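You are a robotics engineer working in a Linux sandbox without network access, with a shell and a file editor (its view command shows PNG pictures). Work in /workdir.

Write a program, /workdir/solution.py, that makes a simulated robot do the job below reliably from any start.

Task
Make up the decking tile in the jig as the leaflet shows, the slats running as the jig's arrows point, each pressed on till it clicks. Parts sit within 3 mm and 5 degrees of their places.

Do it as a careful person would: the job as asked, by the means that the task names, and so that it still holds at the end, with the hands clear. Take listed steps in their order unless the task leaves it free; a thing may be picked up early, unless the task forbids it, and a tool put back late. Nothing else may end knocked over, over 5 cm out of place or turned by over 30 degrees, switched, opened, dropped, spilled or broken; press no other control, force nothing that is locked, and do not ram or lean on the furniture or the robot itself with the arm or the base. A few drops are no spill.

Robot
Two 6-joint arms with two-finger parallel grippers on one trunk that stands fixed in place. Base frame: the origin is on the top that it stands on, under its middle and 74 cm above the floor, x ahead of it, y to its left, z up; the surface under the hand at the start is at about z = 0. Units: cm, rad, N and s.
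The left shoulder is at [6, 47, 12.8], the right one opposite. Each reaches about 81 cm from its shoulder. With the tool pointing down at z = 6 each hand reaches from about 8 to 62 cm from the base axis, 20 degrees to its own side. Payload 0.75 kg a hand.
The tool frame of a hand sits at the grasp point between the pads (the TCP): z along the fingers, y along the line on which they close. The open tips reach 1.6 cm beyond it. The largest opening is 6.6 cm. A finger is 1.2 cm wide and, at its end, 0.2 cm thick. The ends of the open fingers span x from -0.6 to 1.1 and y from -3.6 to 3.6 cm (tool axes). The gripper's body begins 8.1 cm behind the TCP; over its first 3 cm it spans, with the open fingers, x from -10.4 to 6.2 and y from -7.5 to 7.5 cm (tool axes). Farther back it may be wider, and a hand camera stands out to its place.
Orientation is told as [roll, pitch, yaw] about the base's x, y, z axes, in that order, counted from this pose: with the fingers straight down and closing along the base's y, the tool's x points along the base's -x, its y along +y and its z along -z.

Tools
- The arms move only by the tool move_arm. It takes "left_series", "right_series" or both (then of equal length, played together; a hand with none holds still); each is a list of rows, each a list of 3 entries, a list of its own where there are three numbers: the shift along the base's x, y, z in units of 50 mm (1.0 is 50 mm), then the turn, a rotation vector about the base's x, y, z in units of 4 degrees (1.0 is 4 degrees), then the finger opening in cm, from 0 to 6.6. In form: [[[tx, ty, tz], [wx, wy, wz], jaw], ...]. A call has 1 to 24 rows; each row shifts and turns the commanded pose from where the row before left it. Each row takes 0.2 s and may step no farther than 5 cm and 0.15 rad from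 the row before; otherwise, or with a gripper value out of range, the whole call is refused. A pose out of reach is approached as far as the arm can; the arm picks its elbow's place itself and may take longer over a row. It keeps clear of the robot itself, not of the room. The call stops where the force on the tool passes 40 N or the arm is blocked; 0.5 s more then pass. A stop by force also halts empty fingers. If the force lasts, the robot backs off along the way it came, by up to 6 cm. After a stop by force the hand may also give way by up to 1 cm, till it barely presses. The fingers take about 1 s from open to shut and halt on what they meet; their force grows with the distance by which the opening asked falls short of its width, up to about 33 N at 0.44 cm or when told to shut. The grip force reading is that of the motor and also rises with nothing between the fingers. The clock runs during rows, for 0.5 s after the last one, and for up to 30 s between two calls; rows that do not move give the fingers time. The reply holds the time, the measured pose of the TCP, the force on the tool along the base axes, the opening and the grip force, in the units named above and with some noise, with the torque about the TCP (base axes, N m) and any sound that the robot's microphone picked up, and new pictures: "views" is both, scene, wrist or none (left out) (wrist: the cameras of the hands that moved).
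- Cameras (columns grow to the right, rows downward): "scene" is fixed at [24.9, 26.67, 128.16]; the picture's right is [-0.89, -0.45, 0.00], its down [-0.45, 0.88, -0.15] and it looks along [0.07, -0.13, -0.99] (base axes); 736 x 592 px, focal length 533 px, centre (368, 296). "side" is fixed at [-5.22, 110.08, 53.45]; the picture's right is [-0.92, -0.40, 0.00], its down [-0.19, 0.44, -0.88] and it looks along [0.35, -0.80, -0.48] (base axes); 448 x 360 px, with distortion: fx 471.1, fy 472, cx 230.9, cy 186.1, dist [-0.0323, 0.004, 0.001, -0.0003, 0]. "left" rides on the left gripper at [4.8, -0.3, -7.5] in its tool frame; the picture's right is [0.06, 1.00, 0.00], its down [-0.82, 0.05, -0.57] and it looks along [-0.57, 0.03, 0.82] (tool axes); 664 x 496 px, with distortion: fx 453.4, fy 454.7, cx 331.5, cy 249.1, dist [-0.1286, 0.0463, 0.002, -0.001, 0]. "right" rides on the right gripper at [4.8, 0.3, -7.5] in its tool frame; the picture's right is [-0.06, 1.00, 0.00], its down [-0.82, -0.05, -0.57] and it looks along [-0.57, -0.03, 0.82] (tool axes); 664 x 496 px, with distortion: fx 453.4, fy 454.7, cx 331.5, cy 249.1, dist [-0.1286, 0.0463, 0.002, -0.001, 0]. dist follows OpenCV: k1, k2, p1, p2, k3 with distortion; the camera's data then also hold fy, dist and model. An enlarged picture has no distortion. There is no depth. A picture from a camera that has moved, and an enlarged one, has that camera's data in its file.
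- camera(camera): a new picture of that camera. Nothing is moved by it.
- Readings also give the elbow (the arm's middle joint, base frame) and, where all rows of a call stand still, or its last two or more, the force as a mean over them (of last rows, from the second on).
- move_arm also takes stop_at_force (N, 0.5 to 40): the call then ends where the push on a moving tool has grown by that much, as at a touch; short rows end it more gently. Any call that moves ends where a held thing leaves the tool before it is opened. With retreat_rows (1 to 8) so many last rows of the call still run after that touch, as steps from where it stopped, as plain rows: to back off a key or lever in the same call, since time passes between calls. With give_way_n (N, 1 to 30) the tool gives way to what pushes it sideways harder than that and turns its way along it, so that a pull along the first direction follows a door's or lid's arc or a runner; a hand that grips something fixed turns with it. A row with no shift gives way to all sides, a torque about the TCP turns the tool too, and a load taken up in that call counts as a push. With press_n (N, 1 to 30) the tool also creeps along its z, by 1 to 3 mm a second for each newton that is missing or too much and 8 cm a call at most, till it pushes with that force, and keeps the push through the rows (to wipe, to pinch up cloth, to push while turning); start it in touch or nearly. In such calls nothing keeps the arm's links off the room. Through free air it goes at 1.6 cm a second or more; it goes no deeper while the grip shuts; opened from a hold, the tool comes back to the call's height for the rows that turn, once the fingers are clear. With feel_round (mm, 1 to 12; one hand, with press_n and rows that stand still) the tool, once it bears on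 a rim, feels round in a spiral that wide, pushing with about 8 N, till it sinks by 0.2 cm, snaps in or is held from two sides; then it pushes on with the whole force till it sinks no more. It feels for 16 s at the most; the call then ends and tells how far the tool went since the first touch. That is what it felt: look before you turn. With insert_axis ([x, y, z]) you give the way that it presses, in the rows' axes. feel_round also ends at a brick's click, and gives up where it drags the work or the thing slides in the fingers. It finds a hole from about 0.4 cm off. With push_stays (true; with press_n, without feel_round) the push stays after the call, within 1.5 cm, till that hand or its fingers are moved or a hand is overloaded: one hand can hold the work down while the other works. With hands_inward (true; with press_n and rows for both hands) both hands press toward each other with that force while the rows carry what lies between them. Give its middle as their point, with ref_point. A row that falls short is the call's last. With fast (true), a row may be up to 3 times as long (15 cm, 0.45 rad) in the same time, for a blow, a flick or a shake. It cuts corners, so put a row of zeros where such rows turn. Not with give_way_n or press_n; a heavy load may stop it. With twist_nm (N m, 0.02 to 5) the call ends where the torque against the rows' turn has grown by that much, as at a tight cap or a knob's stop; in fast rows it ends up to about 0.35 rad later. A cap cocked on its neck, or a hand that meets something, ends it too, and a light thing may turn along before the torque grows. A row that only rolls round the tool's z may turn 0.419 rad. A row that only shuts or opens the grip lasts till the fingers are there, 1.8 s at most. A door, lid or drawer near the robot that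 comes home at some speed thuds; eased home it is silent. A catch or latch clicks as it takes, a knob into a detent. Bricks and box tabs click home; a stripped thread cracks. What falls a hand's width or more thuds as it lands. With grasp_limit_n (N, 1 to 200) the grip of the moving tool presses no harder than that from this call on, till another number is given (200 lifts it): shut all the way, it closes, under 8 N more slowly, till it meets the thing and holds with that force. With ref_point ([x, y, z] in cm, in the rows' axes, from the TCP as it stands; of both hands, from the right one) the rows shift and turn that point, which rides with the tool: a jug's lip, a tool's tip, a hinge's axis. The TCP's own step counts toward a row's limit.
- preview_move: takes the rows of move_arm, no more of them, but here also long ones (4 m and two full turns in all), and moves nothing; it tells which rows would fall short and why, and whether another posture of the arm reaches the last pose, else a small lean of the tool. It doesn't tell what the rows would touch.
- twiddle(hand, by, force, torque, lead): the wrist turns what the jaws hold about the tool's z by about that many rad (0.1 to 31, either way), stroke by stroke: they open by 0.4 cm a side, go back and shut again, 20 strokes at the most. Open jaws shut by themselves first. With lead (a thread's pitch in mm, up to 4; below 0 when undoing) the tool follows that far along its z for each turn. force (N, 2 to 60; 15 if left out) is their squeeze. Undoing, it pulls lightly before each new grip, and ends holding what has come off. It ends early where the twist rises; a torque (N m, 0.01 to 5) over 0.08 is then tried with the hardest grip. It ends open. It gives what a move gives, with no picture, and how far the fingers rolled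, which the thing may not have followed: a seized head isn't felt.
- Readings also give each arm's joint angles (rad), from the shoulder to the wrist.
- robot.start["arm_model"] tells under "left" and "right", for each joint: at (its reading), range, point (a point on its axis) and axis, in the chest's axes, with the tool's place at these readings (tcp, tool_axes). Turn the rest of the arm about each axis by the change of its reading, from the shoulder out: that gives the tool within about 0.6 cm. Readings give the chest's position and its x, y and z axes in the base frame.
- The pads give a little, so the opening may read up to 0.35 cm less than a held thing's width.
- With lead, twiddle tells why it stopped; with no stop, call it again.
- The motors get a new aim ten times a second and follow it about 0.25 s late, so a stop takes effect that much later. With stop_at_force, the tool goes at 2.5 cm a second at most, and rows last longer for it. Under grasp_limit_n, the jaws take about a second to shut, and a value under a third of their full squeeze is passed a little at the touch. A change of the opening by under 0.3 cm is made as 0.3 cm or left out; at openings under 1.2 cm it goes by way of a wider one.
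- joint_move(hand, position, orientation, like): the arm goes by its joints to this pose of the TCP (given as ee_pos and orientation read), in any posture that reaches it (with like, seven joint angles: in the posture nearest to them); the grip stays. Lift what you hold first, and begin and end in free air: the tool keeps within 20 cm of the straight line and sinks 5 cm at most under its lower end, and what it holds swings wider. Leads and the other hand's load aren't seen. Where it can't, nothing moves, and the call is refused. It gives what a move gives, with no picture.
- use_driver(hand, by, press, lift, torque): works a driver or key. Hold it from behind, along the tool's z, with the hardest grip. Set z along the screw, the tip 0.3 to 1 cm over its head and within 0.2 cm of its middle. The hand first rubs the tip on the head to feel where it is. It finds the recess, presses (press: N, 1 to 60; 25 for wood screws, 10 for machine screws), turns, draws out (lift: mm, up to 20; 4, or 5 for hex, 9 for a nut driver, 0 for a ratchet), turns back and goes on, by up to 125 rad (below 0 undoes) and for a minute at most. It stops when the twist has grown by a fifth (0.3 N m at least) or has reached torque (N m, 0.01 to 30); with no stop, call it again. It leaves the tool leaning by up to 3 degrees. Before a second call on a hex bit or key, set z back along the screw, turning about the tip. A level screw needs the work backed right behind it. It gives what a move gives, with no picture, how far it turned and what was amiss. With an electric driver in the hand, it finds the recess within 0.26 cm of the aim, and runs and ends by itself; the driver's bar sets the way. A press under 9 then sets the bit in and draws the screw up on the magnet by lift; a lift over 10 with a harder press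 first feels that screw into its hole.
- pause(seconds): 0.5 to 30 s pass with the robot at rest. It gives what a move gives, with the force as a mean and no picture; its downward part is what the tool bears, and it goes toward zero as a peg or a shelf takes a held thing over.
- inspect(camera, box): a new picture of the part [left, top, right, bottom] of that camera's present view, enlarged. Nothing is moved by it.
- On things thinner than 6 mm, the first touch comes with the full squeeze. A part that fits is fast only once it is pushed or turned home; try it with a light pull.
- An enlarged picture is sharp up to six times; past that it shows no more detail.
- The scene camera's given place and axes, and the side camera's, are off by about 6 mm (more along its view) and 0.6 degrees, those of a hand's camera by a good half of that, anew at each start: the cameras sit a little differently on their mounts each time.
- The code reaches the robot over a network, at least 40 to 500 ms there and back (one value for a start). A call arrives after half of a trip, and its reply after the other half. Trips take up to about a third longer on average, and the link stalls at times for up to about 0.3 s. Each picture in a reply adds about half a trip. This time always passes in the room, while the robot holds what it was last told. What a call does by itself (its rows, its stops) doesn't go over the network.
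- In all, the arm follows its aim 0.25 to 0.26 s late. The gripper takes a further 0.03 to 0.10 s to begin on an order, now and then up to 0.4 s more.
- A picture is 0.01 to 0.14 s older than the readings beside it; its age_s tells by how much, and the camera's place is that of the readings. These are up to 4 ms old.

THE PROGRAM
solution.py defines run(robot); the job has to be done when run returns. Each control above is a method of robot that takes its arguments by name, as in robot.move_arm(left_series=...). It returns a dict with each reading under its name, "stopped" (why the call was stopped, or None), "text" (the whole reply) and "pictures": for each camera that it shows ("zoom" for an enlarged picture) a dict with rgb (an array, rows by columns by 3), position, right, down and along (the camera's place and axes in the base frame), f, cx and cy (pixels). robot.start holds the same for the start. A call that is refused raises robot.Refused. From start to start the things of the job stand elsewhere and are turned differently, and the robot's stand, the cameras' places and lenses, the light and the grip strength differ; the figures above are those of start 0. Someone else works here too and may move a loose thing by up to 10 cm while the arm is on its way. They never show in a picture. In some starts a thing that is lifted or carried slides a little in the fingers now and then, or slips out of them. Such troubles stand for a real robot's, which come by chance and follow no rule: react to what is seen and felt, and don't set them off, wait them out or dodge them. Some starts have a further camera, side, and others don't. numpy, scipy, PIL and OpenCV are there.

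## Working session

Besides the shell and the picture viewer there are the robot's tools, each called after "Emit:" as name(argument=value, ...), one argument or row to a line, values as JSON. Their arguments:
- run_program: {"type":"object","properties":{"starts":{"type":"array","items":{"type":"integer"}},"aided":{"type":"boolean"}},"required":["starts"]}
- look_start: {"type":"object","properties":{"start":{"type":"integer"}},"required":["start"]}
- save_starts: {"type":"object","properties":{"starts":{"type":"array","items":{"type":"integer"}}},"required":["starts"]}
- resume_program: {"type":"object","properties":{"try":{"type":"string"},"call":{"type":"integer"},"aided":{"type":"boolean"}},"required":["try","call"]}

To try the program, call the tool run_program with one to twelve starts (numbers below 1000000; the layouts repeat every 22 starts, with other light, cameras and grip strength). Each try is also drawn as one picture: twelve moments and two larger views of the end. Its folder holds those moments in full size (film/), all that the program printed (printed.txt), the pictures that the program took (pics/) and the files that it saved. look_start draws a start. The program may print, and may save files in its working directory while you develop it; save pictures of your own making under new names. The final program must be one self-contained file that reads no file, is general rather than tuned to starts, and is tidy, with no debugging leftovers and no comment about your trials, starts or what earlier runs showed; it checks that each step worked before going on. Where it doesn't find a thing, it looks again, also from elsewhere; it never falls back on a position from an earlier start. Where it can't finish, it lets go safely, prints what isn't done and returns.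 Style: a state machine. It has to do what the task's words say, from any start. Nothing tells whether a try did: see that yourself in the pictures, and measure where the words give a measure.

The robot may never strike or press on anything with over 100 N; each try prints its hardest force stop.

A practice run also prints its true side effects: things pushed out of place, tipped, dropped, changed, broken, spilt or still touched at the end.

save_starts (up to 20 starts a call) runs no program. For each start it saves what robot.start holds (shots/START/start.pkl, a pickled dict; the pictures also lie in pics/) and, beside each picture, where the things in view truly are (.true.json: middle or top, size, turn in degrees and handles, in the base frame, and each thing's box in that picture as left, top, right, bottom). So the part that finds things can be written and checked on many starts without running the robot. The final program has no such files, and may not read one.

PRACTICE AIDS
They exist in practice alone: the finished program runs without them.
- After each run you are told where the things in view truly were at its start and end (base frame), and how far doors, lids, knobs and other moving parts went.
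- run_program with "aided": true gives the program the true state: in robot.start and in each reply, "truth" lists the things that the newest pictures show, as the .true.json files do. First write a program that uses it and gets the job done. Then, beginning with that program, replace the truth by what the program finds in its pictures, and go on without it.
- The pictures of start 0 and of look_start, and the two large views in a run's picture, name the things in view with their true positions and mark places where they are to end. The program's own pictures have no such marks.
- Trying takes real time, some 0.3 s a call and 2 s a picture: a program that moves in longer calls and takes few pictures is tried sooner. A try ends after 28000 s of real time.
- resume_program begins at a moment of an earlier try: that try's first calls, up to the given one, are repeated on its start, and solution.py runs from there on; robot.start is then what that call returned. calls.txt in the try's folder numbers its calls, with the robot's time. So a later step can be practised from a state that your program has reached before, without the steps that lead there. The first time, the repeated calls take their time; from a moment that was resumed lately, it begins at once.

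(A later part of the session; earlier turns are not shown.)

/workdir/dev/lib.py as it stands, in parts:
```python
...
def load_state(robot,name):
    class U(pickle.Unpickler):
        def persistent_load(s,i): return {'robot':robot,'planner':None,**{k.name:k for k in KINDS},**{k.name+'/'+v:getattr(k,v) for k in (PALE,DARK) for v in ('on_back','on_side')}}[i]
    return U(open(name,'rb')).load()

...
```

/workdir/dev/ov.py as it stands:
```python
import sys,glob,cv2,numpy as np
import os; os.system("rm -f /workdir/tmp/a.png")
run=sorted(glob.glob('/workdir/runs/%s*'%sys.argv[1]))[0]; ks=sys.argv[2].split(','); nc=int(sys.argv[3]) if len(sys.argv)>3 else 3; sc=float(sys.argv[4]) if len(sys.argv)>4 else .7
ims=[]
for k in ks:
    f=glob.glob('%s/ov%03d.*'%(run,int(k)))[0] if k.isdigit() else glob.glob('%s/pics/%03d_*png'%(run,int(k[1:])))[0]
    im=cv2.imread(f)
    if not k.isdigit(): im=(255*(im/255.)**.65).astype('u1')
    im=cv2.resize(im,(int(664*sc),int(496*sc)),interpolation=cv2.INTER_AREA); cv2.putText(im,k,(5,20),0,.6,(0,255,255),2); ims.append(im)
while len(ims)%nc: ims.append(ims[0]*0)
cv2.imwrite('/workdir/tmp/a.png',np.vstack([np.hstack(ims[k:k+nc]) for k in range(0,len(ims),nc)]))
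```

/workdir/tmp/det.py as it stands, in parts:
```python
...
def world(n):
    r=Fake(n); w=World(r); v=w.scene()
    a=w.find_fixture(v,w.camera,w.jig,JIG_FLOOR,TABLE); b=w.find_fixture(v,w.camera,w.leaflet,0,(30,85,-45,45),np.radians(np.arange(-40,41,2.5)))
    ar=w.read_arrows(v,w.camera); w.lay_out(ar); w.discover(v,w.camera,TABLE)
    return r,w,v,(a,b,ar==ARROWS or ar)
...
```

View /workdir/tmp/a.png

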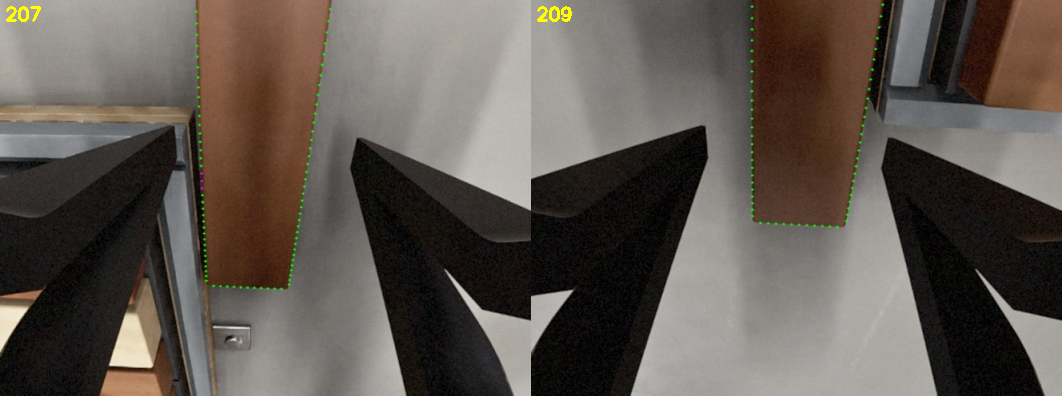

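```bash
cd /workdir && sed -n '30,78p' runs/026_start19/log.txt | grep -v tight | cut -c1-140; echo ...; sed -n '524,590p' runs/026_start19/log.txt | grep -v "tight\|scene" | cut -c1-140
```

```text
    ov18 #32  joiner0  0.19 [-0.1 1 -0.2 0.1 -0.1 1.7]
    in hand [0.3 -5 0.9 0.1 -0.6 -0.4]
CARRY #33 t=115 call=108 sim=110
    to [27.9 10 0.9 0.2 0.1]
SEAT #35 t=123 call=116 sim=117
    ov19 #35  joiner0  0.12 [-0.6 -0.4 0.9 -0.4 1.6 1.6]
    ov21 #35  jig  0.78 [0.2 0.4 -0.8 0.1 0.1 0]
    settle 0.8 in 0 [-0.8 -1.7 1.3 -0.1 0.4 -0.3]
    ov22 #36  joiner0  0.37 [-0.4 0.6 0.3 -1.6 0.5 1.2]
    ov24 #36  jig  0.00 [0.2 0 0.1 0 0 0]
    settle 0.6 in 0 [-0.1 -0.5 -0.1 -0.4 -0.2 -0.2]
    release at [-0.1 -0.5 8.4 -0.4 -0.2 -0.2]  F [1.4, -0.4, 2.8] held 4.93
    grip 6.4 -> 6.44
CHECK #38 t=131 call=123 sim=122
    ov25 #38  jig  0.76 [0.4 -0.1 -0.3 0 0.1 0]
    ov26 #38  joiner0  0.88 [-1.6 4.8 2.3 5.3 -0.6 0.2]
    lies [-1.6 4.8 3.8 5.3 -0.6 0.3]  NOT
  !! CHECK -> PLAN
PLAN #38 t=131 call=123 sim=122
  == joiner0 [27.8 10.5 1.3 0.4 5.4] left pitch 0 off [0 0 0.1] PERCHED
APPROACH #38 t=131 call=123 sim=122
    ov27 #39  jig  0.76 [-0.3 0.3 0.5 0 0.1 0]
    ov28 #39  joiner0  0.89 [0.4 -0.1 -0.4 0 0 0]
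    poises 0.89[27.8 10.5 1.2 0.4 5.4] 0.89[27.8 10.5 1.2 0.4 5.5] 0.89[27.8 10.5 1.2 0.4 5.5]
    ov29 #39  joiner0  0.90 [0 0 0 0.1 0.1 0]
GRIP #39 t=136 call=126 sim=124
    settle 1.8 in 3 [0.5 0.5 -1.2 0.5 -0.5 -0.1]
    grip 0 -> 2.31
    grip 6.4 -> 6.33
  !! GRIP -> PLAN
PLAN #47 t=147 call=136 sim=138
  == joiner0 [27.8 10.5 1.2 0.4 5.4] right pitch -20 off [0 0 0.3] PERCHED
APPROACH #49 t=154 call=143 sim=147
    ov30 #52  jig  0.82 [1 0.3 -0.1 -0.1 0 0]
    ov31 #52  joiner0  0.94 [0.4 -5 -2.2 -5.2 0.7 -0.3]
  !! APPROACH -> SURVEY
SURVEY #52 t=164 call=153 sim=159
PLAN #55 t=175 call=163 sim=170
  == mat1 [26.2 35.6 0 94.6 0] left pitch 0 off [0 0 0.3] 
APPROACH #55 t=175 call=163 sim=170
    ov32 #56  mat1  0.90 [-1.3 2 0.9 0 -0.2 0.1]
GRIP #56 t=180 call=168 sim=176
    settle 0.5 in 1 [-1.1 -0.5 -0.4 0.2 0.2 0]
    grip 0 -> 1.29
    ov33 #60  mat1  0.86 [-1.2 0 0.2 0 0 0]
    in hand [0 -1.9 -0.3 0.1 0.5 -0.1]
CARRY #61 t=186 call=174 sim=182
...
  >> DROP dark12 [35.9 0 5.7 -66.3 0.2]
    release at [57.7 38.1 28.5 -0.3 0.3 -156.5]  F [-7.6, -10.1, -0.5] held 3.53 mat [-0.3 0.5 0]
    grip 6.6 -> 6.61
  !! CARRY -> SURVEY
SURVEY #407 t=1182 call=1110 sim=1008
PLAN #410 t=1198 call=1126 sim=1019
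  == dark12 [37.3 -0.5 2.8 98.4 0] left pitch 10 off [0 0 0.8] PERCHED
APPROACH #410 t=1200 call=1126 sim=1019
    ov170 #413  jig  0.71 [0.7 0.4 0.4 0 0.1 0.1]
    ov171 #413  dark12  0.30 [2.8 4.1 16.5 1.6 -9.4 3.7]
    poises 0.93[36.4 -0.5 4.4 102 40.9] 0.93[36.4 -0.5 4.4 102 41] 0.91[36.4 -0.4 4.2 102 36.9]
    ov172 #413  dark12  1.00 [-0.1 0.1 0.1 0.1 -0.3 0.2]
GRIP #413 t=1224 call=1147 sim=1034
    settle 1.8 in 3 [-0.5 -0.6 -1.3 0 0.7 -0.2]
    grip 0 -> 1.85
    grip 5.0 -> 5.0
  !! GRIP -> PLAN
PLAN #421 t=1251 call=1174 sim=1047
  == dark12 [36.4 -0.5 4.4 102 41] left pitch 20 off [1.5 0 0.9] PERCHED
APPROACH #421 t=1252 call=1174 sim=1047
    ov173 #422  jig  0.89 [-0.9 0.6 0.1 -0.1 -0.2 0]
    ov174 #422  dark12  0.08 [-2.5 -0.6 -14.1 14.4 -5.6 -10.2]
    poises 0.99S[36.7 -0.9 3.4 91.1 5] 0.65[36.2 -0.7 4.9 90.5 13.1] 0.00[36.4 -0.5 4.4 101.9 0]
    ov175 #422  dark12SIDE  1.00 [0 0 -0.1 0 -0.1 0]
PLAN #422 t=1260 call=1180 sim=1050
  == dark12SIDE [36.7 -0.9 3.4 91.1 5] left pitch 15 off [0 0 2.6] PERCHED
APPROACH #422 t=1262 call=1180 sim=1050
    ov176 #423  jig  0.89 [-0.2 0 0 0.1 -0.2 0.1]
    ov177 #423  dark12SIDE  0.98 [-0.7 -1.5 0 -2.7 -1.6 0.1]
GRIP #423 t=1272 call=1190 sim=1057
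    settle 2.0 in 3 [0.3 0.5 -1.4 0.8 0.5 -0.3]
    grip 0 -> 1.71
    ov178 #429  dark12SIDE  0.97 [-0.2 -0.1 -2.5 -0.4 0.8 -1.1]
    in hand [0.7 -0.3 8.7 -0.4 -1.2 -1.1]
CARRY #430 t=1289 call=1206 sim=1065
    to [42.7 31.5 0.6 112.5 38]
SET_DOWN #432 t=1301 call=1218 sim=1072
    ov179 #432  dark12SIDE  0.77 [0.6 0.1 -0.6 -0.1 0.6 0.2]
    release at [-0.9 0.2 1.8 -0.1 0.4 -0.3]  F [-8.6, 2.6, 5.1] held 1.68
    grip 3.5 -> 3.5
  !! SET_DOWN -> SURVEY
SURVEY #435 t=1310 call=1227 sim=1077
PLAN #438 t=1322 call=1239 sim=1086
  == dark12 [44.5 32.7 0 115.1 0] left pitch 0 off [0 0 0.8] 
APPROACH #438 t=1324 call=1239 sim=1086
    ov181 #440  dark12  1.00 [-1.7 3.2 0.4 0 0 -0.1]
PLAN #440 t=1338 call=1253 sim=1097
  == dark12BACK [44.2 32.4 0 114.9 0] left pitch -44 off [0 0 0.6] 
APPROACH #440 t=1340 call=1253 sim=1097
    ov182 #442  dark12BACK  0.92 [0.8 0.1 -0.1 0 -0.1 0.3]
GRIP #442 t=1357 call=1269 sim=1109
    settle 0.9 in 1 [0.5 -1 0.6 -0.4 0.6 -0.6]
    grip 0 -> 3.53
    ov183 #446  dark12BACK  0.64 [-0.2 0.9 0.1 0 0 0.3]
    in hand [0.4 0.1 1.2 0.1 -0.5 -0.5]
CARRY #447 t=1367 call=1280 sim=1115
    to [52.2 34.6 6.3 112.5 108]
SET_DOWN #450 t=1392 call=1304 sim=1128
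    ov184 #450  dark12BACK  0.86 [0.2 0.1 -0.2 0 0.1 -0.1]
    release at [-0.4 -1.6 2.9 0.1 0.1 0.2]  F [-7.3, -1.7, 2.3] held 3.53
    grip 5.3 -> 5.32
  !! SET_DOWN -> SURVEY
SURVEY #453 t=1399 call=1311 sim=1132
PLAN #456 t=1410 call=1321 sim=1139
  == dark12 [50.2 39.9 0 115.6 0] left pitch 0 off [0 0 0.8] 
```

```bash
cd /workdir && sed -n '785,850p' runs/026_start19/log.txt | grep -v "tight" | cut -c1-140
```

```text
  >> DROP dark16 [22.2 -3.2 5.8 -138 0.3]
    release at [41.4 88.4 58.3 0.1 -0.3 -48]  F [5.7, -12.0, -2.3] held 3.5
    grip 6.6 -> 6.58
  !! CARRY -> SURVEY
SURVEY #621 t=2013 call=1900 sim=1516
PLAN #625 t=2031 call=1917 sim=1528
  == dark16 [23 -4.1 2.4 20 0] left pitch 0 off [0 0 0.8] PERCHED
APPROACH #625 t=2032 call=1917 sim=1528
    ov242 #628  jig  0.75 [-0.2 -0.1 -0.2 0.1 0 0]
    ov243 #628  dark16  0.24 [2.2 1.5 10.2 1.8 -23.7 7.3]
    poises 0.88[23.2 -3.3 3.4 27.4 43.5] 0.86[22.8 -4.8 0.5 23 10.7] 0.00[23 -4.1 2.4 20 0]
    ov244 #628  dark16  0.95 [-0.1 0.1 0.1 0.1 -0.4 0.3]
GRIP #628 t=2055 call=1937 sim=1543
    settle 2.0 in 3 [1.3 -0.4 -1.4 0.1 0.1 0]
    grip 0 -> 0.0
    #635  heard: pop
    grip 5.0 -> 4.69
  !! GRIP -> PLAN
PLAN #636 t=2075 call=1957 sim=1555
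  == dark16 [23.2 -3.3 3.4 27.4 43.8] right pitch 0 off [0 0 0.8] PERCHED
APPROACH #639 t=2097 call=1978 sim=1569
    ov245 #641  jig  0.79 [-1 1.2 0.3 -0.1 0.2 -0.3]
    ov246 #641  dark16  0.22 [6.5 -12.5 13.2 4.6 -1.8 0.1]
    poises 0.00[23.2 -3.3 3.4 27.4 0] 0.00S[23.2 -3.3 3.4 27.4 0] -0.02[23.2 -3.3 3.4 27.4 12.6]
  !! APPROACH -> SURVEY
SURVEY #641 t=2114 call=1992 sim=1579
PLAN #644 t=2130 call=2008 sim=1591
  == dark16 [23.8 -6.9 0 176.8 0] left pitch -10 off [0 0 0.8] 
APPROACH #644 t=2132 call=2008 sim=1591
    ov247 #647  dark16  1.00 [0.1 -0.8 0.1 0 0 -0.4]
GRIP #647 t=2156 call=2032 sim=1607
    grip 5.0 -> 5.14
  !! GRIP -> SURVEY
SURVEY #651 t=2163 call=2039 sim=1611
PLAN #655 t=2182 call=2057 sim=1624
  == dark16 [23.8 -6.9 0 176.8 0] left pitch 0 off [-1.5 0 0.8] 
APPROACH #655 t=2183 call=2057 sim=1624
    ov248 #658  dark16  1.00 [-1.5 -0.2 -0.4 0 0 -0.3]
GRIP #658 t=2207 call=2081 sim=1640
    settle 1.1 in 3 [0.6 1.6 0.8 0 -0.2 0.1]
    grip 0 -> 3.53
    ov249 #664  dark16  0.91 [1.4 -1.7 -0.7 0 -0.1 0.2]
    in hand [0.2 0.7 2.2 0.9 0.5 0.5]
CARRY #665 t=2222 call=2096 sim=1648
    to [21.6 7.8 2.9 -179.8 0.1]
SEAT #666 t=2230 call=2103 sim=1651
    ov250 #666  dark16  0.92 [-0.2 -0.3 0.5 -0.1 0.5 0]
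    ov252 #666  jig  0.71 [0.3 0.2 -0.4 0 0 -0.2]
    settle 0.7 in 0 [1.4 -0.7 0.6 0.1 0.7 0.1]
    ov253 #667  dark16  0.98 [-0.5 0 0.5 -0.2 0.2 0]
    ov255 #667  jig  0.64 [0.1 0.6 -0.1 -0.1 0.1 0]
    settle 0.8 in 3 [0.4 -0.3 -0.8 -0.6 -0.7 0.2]
    release at [0.4 -0.3 10.7 -0.6 -0.7 0.2] TRUE[0 0 11 0] F [-0.7, 3.8, -0.3] held 3.53 mat [-0.5 0.7 -0.3]
    grip 5.0 -> 4.48
CHECK #672 t=2266 call=2138 sim=1664
    ov256 #672  jig  0.68 [0.3 -1.4 0.3 -0.2 -0.1 0.1]
    ov257 #672  dark16  1.00 [-1.3 0.4 0.9 -0.4 0.1 -0.2]
    lies [-1.3 0.4 2.4 -0.4 0.1 -0.2] TRUE[0 1 1 0] OK
PRESS #672 t=2266 call=2138 sim=1664
    #675  heard: snap
    pressed 26 [0.7 -1 17.8] [-3.6, 9.1, 27.9] True
```

```bash
cd /workdir && grep -h "heard" runs/02[3-6]*/log.txt | sed 's/.*heard/heard/' | sort | uniq -c; cat > tmp/t1.py <<'E'
import sys; sys.path.insert(0,'/workdir/dev')
import lib
from lib import *
import glob
for f in ('ck625P','ck636P','ck644P',sorted(glob.glob('/workdir/runs/026_start19/ck*'),key=os.path.getmtime)[-1].split('/')[-1][:-4]):
    job,state,n=load_state(None,'/workdir/runs/026_start19/%s.pkl'%f)
    r=max((a.reply for a in job.world.arms),key=lambda r:r['time_s']); tr=r.get('truth')
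    if isinstance(tr,dict): tr=tr['things']
    print(f,[(t['name'][:2],*t['centre'],t['yaw']) for t in tr or [] if 'slat' in t['name']])
E
python tmp/t1.py; python dev/ov.py 026_start19 17,18,244,246 2 0.8
```

```text
      1 heard: pop
    177 heard: snap
ck625P [('da', 22.6, -4.0, 4.2, -153.0), ('pa', 21.4, 16.1, 3.8, -90.0), ('da', 21.2, -0.4, 3.8, 180.0), ('da', 17.3, 16.1, 3.8, 90.0), ('pa', 33.7, 3.6, 3.8, 90.0), ('da', -2.2, -23.6, 0.9, -75.0), ('da', 25.5, 16.1, 3.8, -90.0), ('pa', 33.9, 16.2, 3.8, 0.0), ('da', 29.6, 3.6, 3.8, 90.0), ('da', 37.8, 3.6, 3.8, -90.0), ('pa', 21.2, 3.7, 3.8, 180.0)]
ck636P [('da', 23.3, -6.9, 0.9, 176.0), ('pa', 21.3, 16.4, 3.8, -90.0), ('da', 21.1, -0.2, 3.9, 180.0), ('da', 17.2, 16.4, 3.8, 90.0), ('pa', 33.7, 3.8, 3.8, 89.0), ('da', -2.2, -23.6, 0.9, -75.0), ('da', 25.4, 16.4, 3.8, -90.0), ('pa', 33.8, 16.3, 3.8, 0.0), ('da', 29.6, 3.9, 3.8, 89.0), ('da', 37.8, 3.8, 3.8, -91.0), ('pa', 21.2, 3.9, 3.8, 180.0)]
ck644P [('da', 23.3, -6.9, 0.9, 176.0), ('pa', 21.3, 16.4, 3.8, -90.0), ('da', 21.1, -0.2, 3.9, 180.0), ('da', 17.2, 16.4, 3.8, 90.0), ('pa', 33.7, 3.8, 3.8, 89.0), ('da', -2.2, -23.6, 0.9, -75.0), ('da', 25.4, 16.4, 3.8, -90.0), ('pa', 33.8, 16.3, 3.8, 0.0), ('da', 29.6, 3.9, 3.8, 89.0), ('da', 37.8, 3.8, 3.8, -91.0), ('pa', 21.2, 3.9, 3.8, 180.0)]
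ck676S [('da', 21.2, 7.7, 3.8, 180.0), ('pa', 21.3, 16.3, 3.8, -90.0), ('da', 21.2, -0.4, 3.9, 180.0), ('da', 17.2, 16.3, 3.8, 90.0), ('pa', 33.7, 3.8, 3.8, 90.0), ('da', -2.2, -23.6, 0.9, -75.0), ('da', 25.4, 16.3, 3.8, -90.0), ('pa', 33.8, 16.3, 3.8, 0.0), ('da', 29.6, 3.9, 3.8, 89.0), ('da', 37.8, 3.8, 3.8, -90.0), ('pa', 21.2, 3.6, 3.8, 180.0)]
```

View /workdir/tmp/a.png

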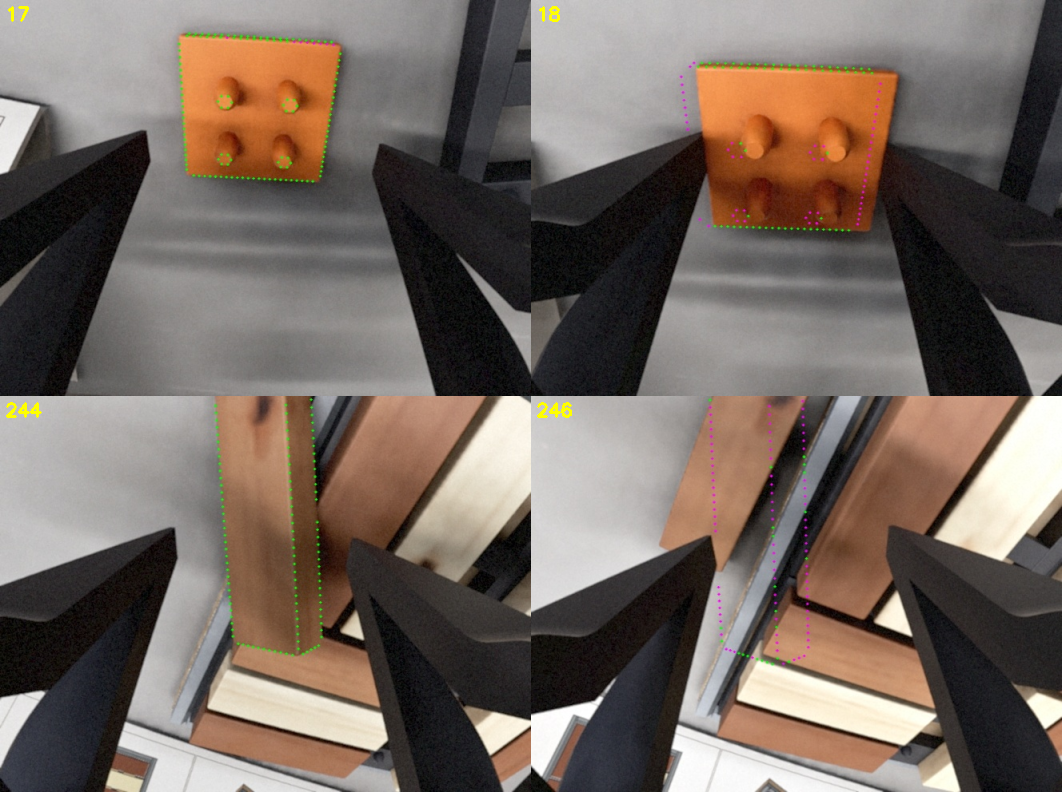

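```bash
cd /workdir
rm -rf tmp/src_026; cp -r src tmp/src_026; sed -n '75,138p' src/10_geometry.py; sed -n '22,31p' runs/026_start19/log.txt | cut -c1-150; ls runs/026_start7/pics | sed -n '1,12p'; cat runs/026_start7/pics/*scene.json | head -c 600; cat tmp/det.py
```

```text
def raised(T, height):
    return shifted(T, (0, 0, height))


def heading(T):
    return np.arctan2(T[1, 0], T[0, 0])


def levelled(T, height):
    return level(*T[:2, 3], height, heading(T))


def lean(T):
    return np.arccos(np.clip(T[2, 2], -1, 1))


def apart(A, B):
    return np.linalg.norm(A[:2, 3] - B[:2, 3])


def wrap(angle, period=2 * np.pi):
    return (angle + period / 2) % period - period / 2


def penalty(margin, ample):
    """0 where the margin is ample, rising to 1 where there is none, and infinite beyond."""
    return np.where(margin < 0, np.inf, np.square(1 - np.minimum(margin / ample, 1)))


def spread(shift, height, tilt, turn):
    """Covariance of a pose that is uncertain by these amounts."""
    return np.diag(np.square([shift, shift, height, tilt, tilt, turn]))


def box(x0, x1, y0, y1, z0, z1):
    """A convex solid as six rows (n, d), inside where n . p <= d."""
    return np.array([[1, 0, 0, x1], [-1, 0, 0, -x0], [0, 1, 0, y1],
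                     [0, -1, 0, -y0], [0, 0, 1, z1], [0, 0, -1, -z0]], float)


def move_solids(T, solids):
    normals = solids[..., :3] @ T[:3, :3].T
    return np.concatenate([normals, (solids[..., 3] + normals @ T[:3, 3])[..., None]], -1)


def hidden(points, solids):
    """Which points lie behind one of the solids, seen from the origin."""
    if not len(solids) or not len(points):
        return np.zeros(len(points), bool)
    rate = (points @ solids[..., :3].reshape(-1, 3).T).astype('f4').reshape(len(points), -1, 6)
    rate[np.abs(rate) < 1e-9] = 1e-9
    crossing = (solids[..., 3] - 0.004).astype('f4') / rate
    enter = np.where(rate < 0, crossing, 0).max(2)
    leave = np.where(rate > 0, crossing, 1).min(2)
    return (enter < leave).any(1)


def clearance(points, solids):
    """For each point, about how far it is outside the nearest solid."""
    outside = points @ solids[..., :3].reshape(-1, 3).T - solids[..., 3].ravel()
    return outside.reshape(len(points), -1, 6).max(2).min(1)

    ov16 #24 scene mat4  0.50 [-1.9 0.4 0 0 0 3.4]
PLAN #24 t=97 call=91 sim=92
  == joiner0 [52.2 37.9 0 0 0] left pitch 0 off [0 0 0.1] 
APPROACH #24 t=97 call=91 sim=92
    ov17 #26  joiner0  0.91 [-3.1 -1.6 2.1 0 -0.3 0]
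GRIP #26 t=107 call=100 sim=102
    settle 1.2 in 3 [0.3 0 0.9 0.3 0.5 0.1]
    grip 0 -> 4.93
    ov18 #32  joiner0  0.19 [-0.1 1 -0.2 0.1 -0.1 1.7]
    in hand [0.3 -5 0.9 0.1 -0.6 -0.4]
000_left.json
000_left.png
000_right.json
000_right.png
000_scene.json
000_scene.png
000_side.json
000_side.png
007_scene.json
007_scene.png
010_left.json
010_left.png
{"position": [7.3, 37.77, 111.61], "right": [-0.7065, -0.7077, 0.0], "down": [-0.6687, 0.6675, -0.3276], "along": [0.2318, -0.2314, -0.9448], "f": 590.5, "cx": 368.0, "cy": 296.0, "age_s": 0.048}{"position": [7.3, 37.77, 111.61], "right": [-0.7065, -0.7077, 0.0], "down": [-0.6687, 0.6675, -0.3276], "along": [0.2318, -0.2314, -0.9448], "f": 590.5, "cx": 368.0, "cy": 296.0, "age_s": 0.029}{"position": [7.3, 37.77, 111.61], "right": [-0.7065, -0.7077, 0.0], "down": [-0.6687, 0.6675, -0.3276], "along": [0.2318, -0.2314, -0.9448], "f": 590.5, "cx": 368.0, "cy": 296.0, "age_s": 0.022}{"position": [7import sys,json; sys.path.insert(0,'/workdir/dev')
from lib import *
K={'corner joiner':JOINER,'tile mat':MAT,'dark slat':DARK,'pale slat':PALE}
class Fake:
    def __init__(s,n):
        s.start=pickle.load(open(f'/workdir/shots/{n}/start.pkl','rb')); s.d=pickle.load(open(f'/workdir/surv/{n}.pkl','rb'))
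        s.truth=[(K[t['name']],level(*t['centre'][:2],0,np.radians(t['yaw']))) for t in s.d['truth']]
    def camera(s,camera): return s.d
def world(n):
    r=Fake(n); w=World(r); v=w.scene()
    a=w.find_fixture(v,w.camera,w.jig,JIG_FLOOR,TABLE); b=w.find_fixture(v,w.camera,w.leaflet,0,(30,85,-45,45),np.radians(np.arange(-40,41,2.5)))
    ar=w.read_arrows(v,w.camera); w.lay_out(ar); w.discover(v,w.camera,TABLE)
    return r,w,v,(a,b,ar==ARROWS or ar)
if __name__=='__main__':
  for s in list(map(int,sys.argv[1:])) or range(20):
    t=time.time(); r,w,v,ok=world(s); t=time.time()-t
    err=[min(apart(T,p.pose) for p in w.having('loose') if p.kind is k) for k,T in r.truth]
    n=len(w.having('loose')); t2=time.time(); w.confirm(v)
    print(s,ok,show(w.jig.pose),show(w.leaflet.pose),n,len(w.having('loose')),sum(p.perched for p in w.parts),'err %.2f  %.1fs %.1fs'%(max(err),t,time.time()-t2))
    w.robot=None
    for a in w.arms: a.robot=None; a.reply=None
    pickle.dump(([(KINDS.index(p.kind),p.pose) for p in w.parts],w.jig.pose,w.leaflet.pose),open(f'/workdir/surv/w{s}.pkl','wb'))
```

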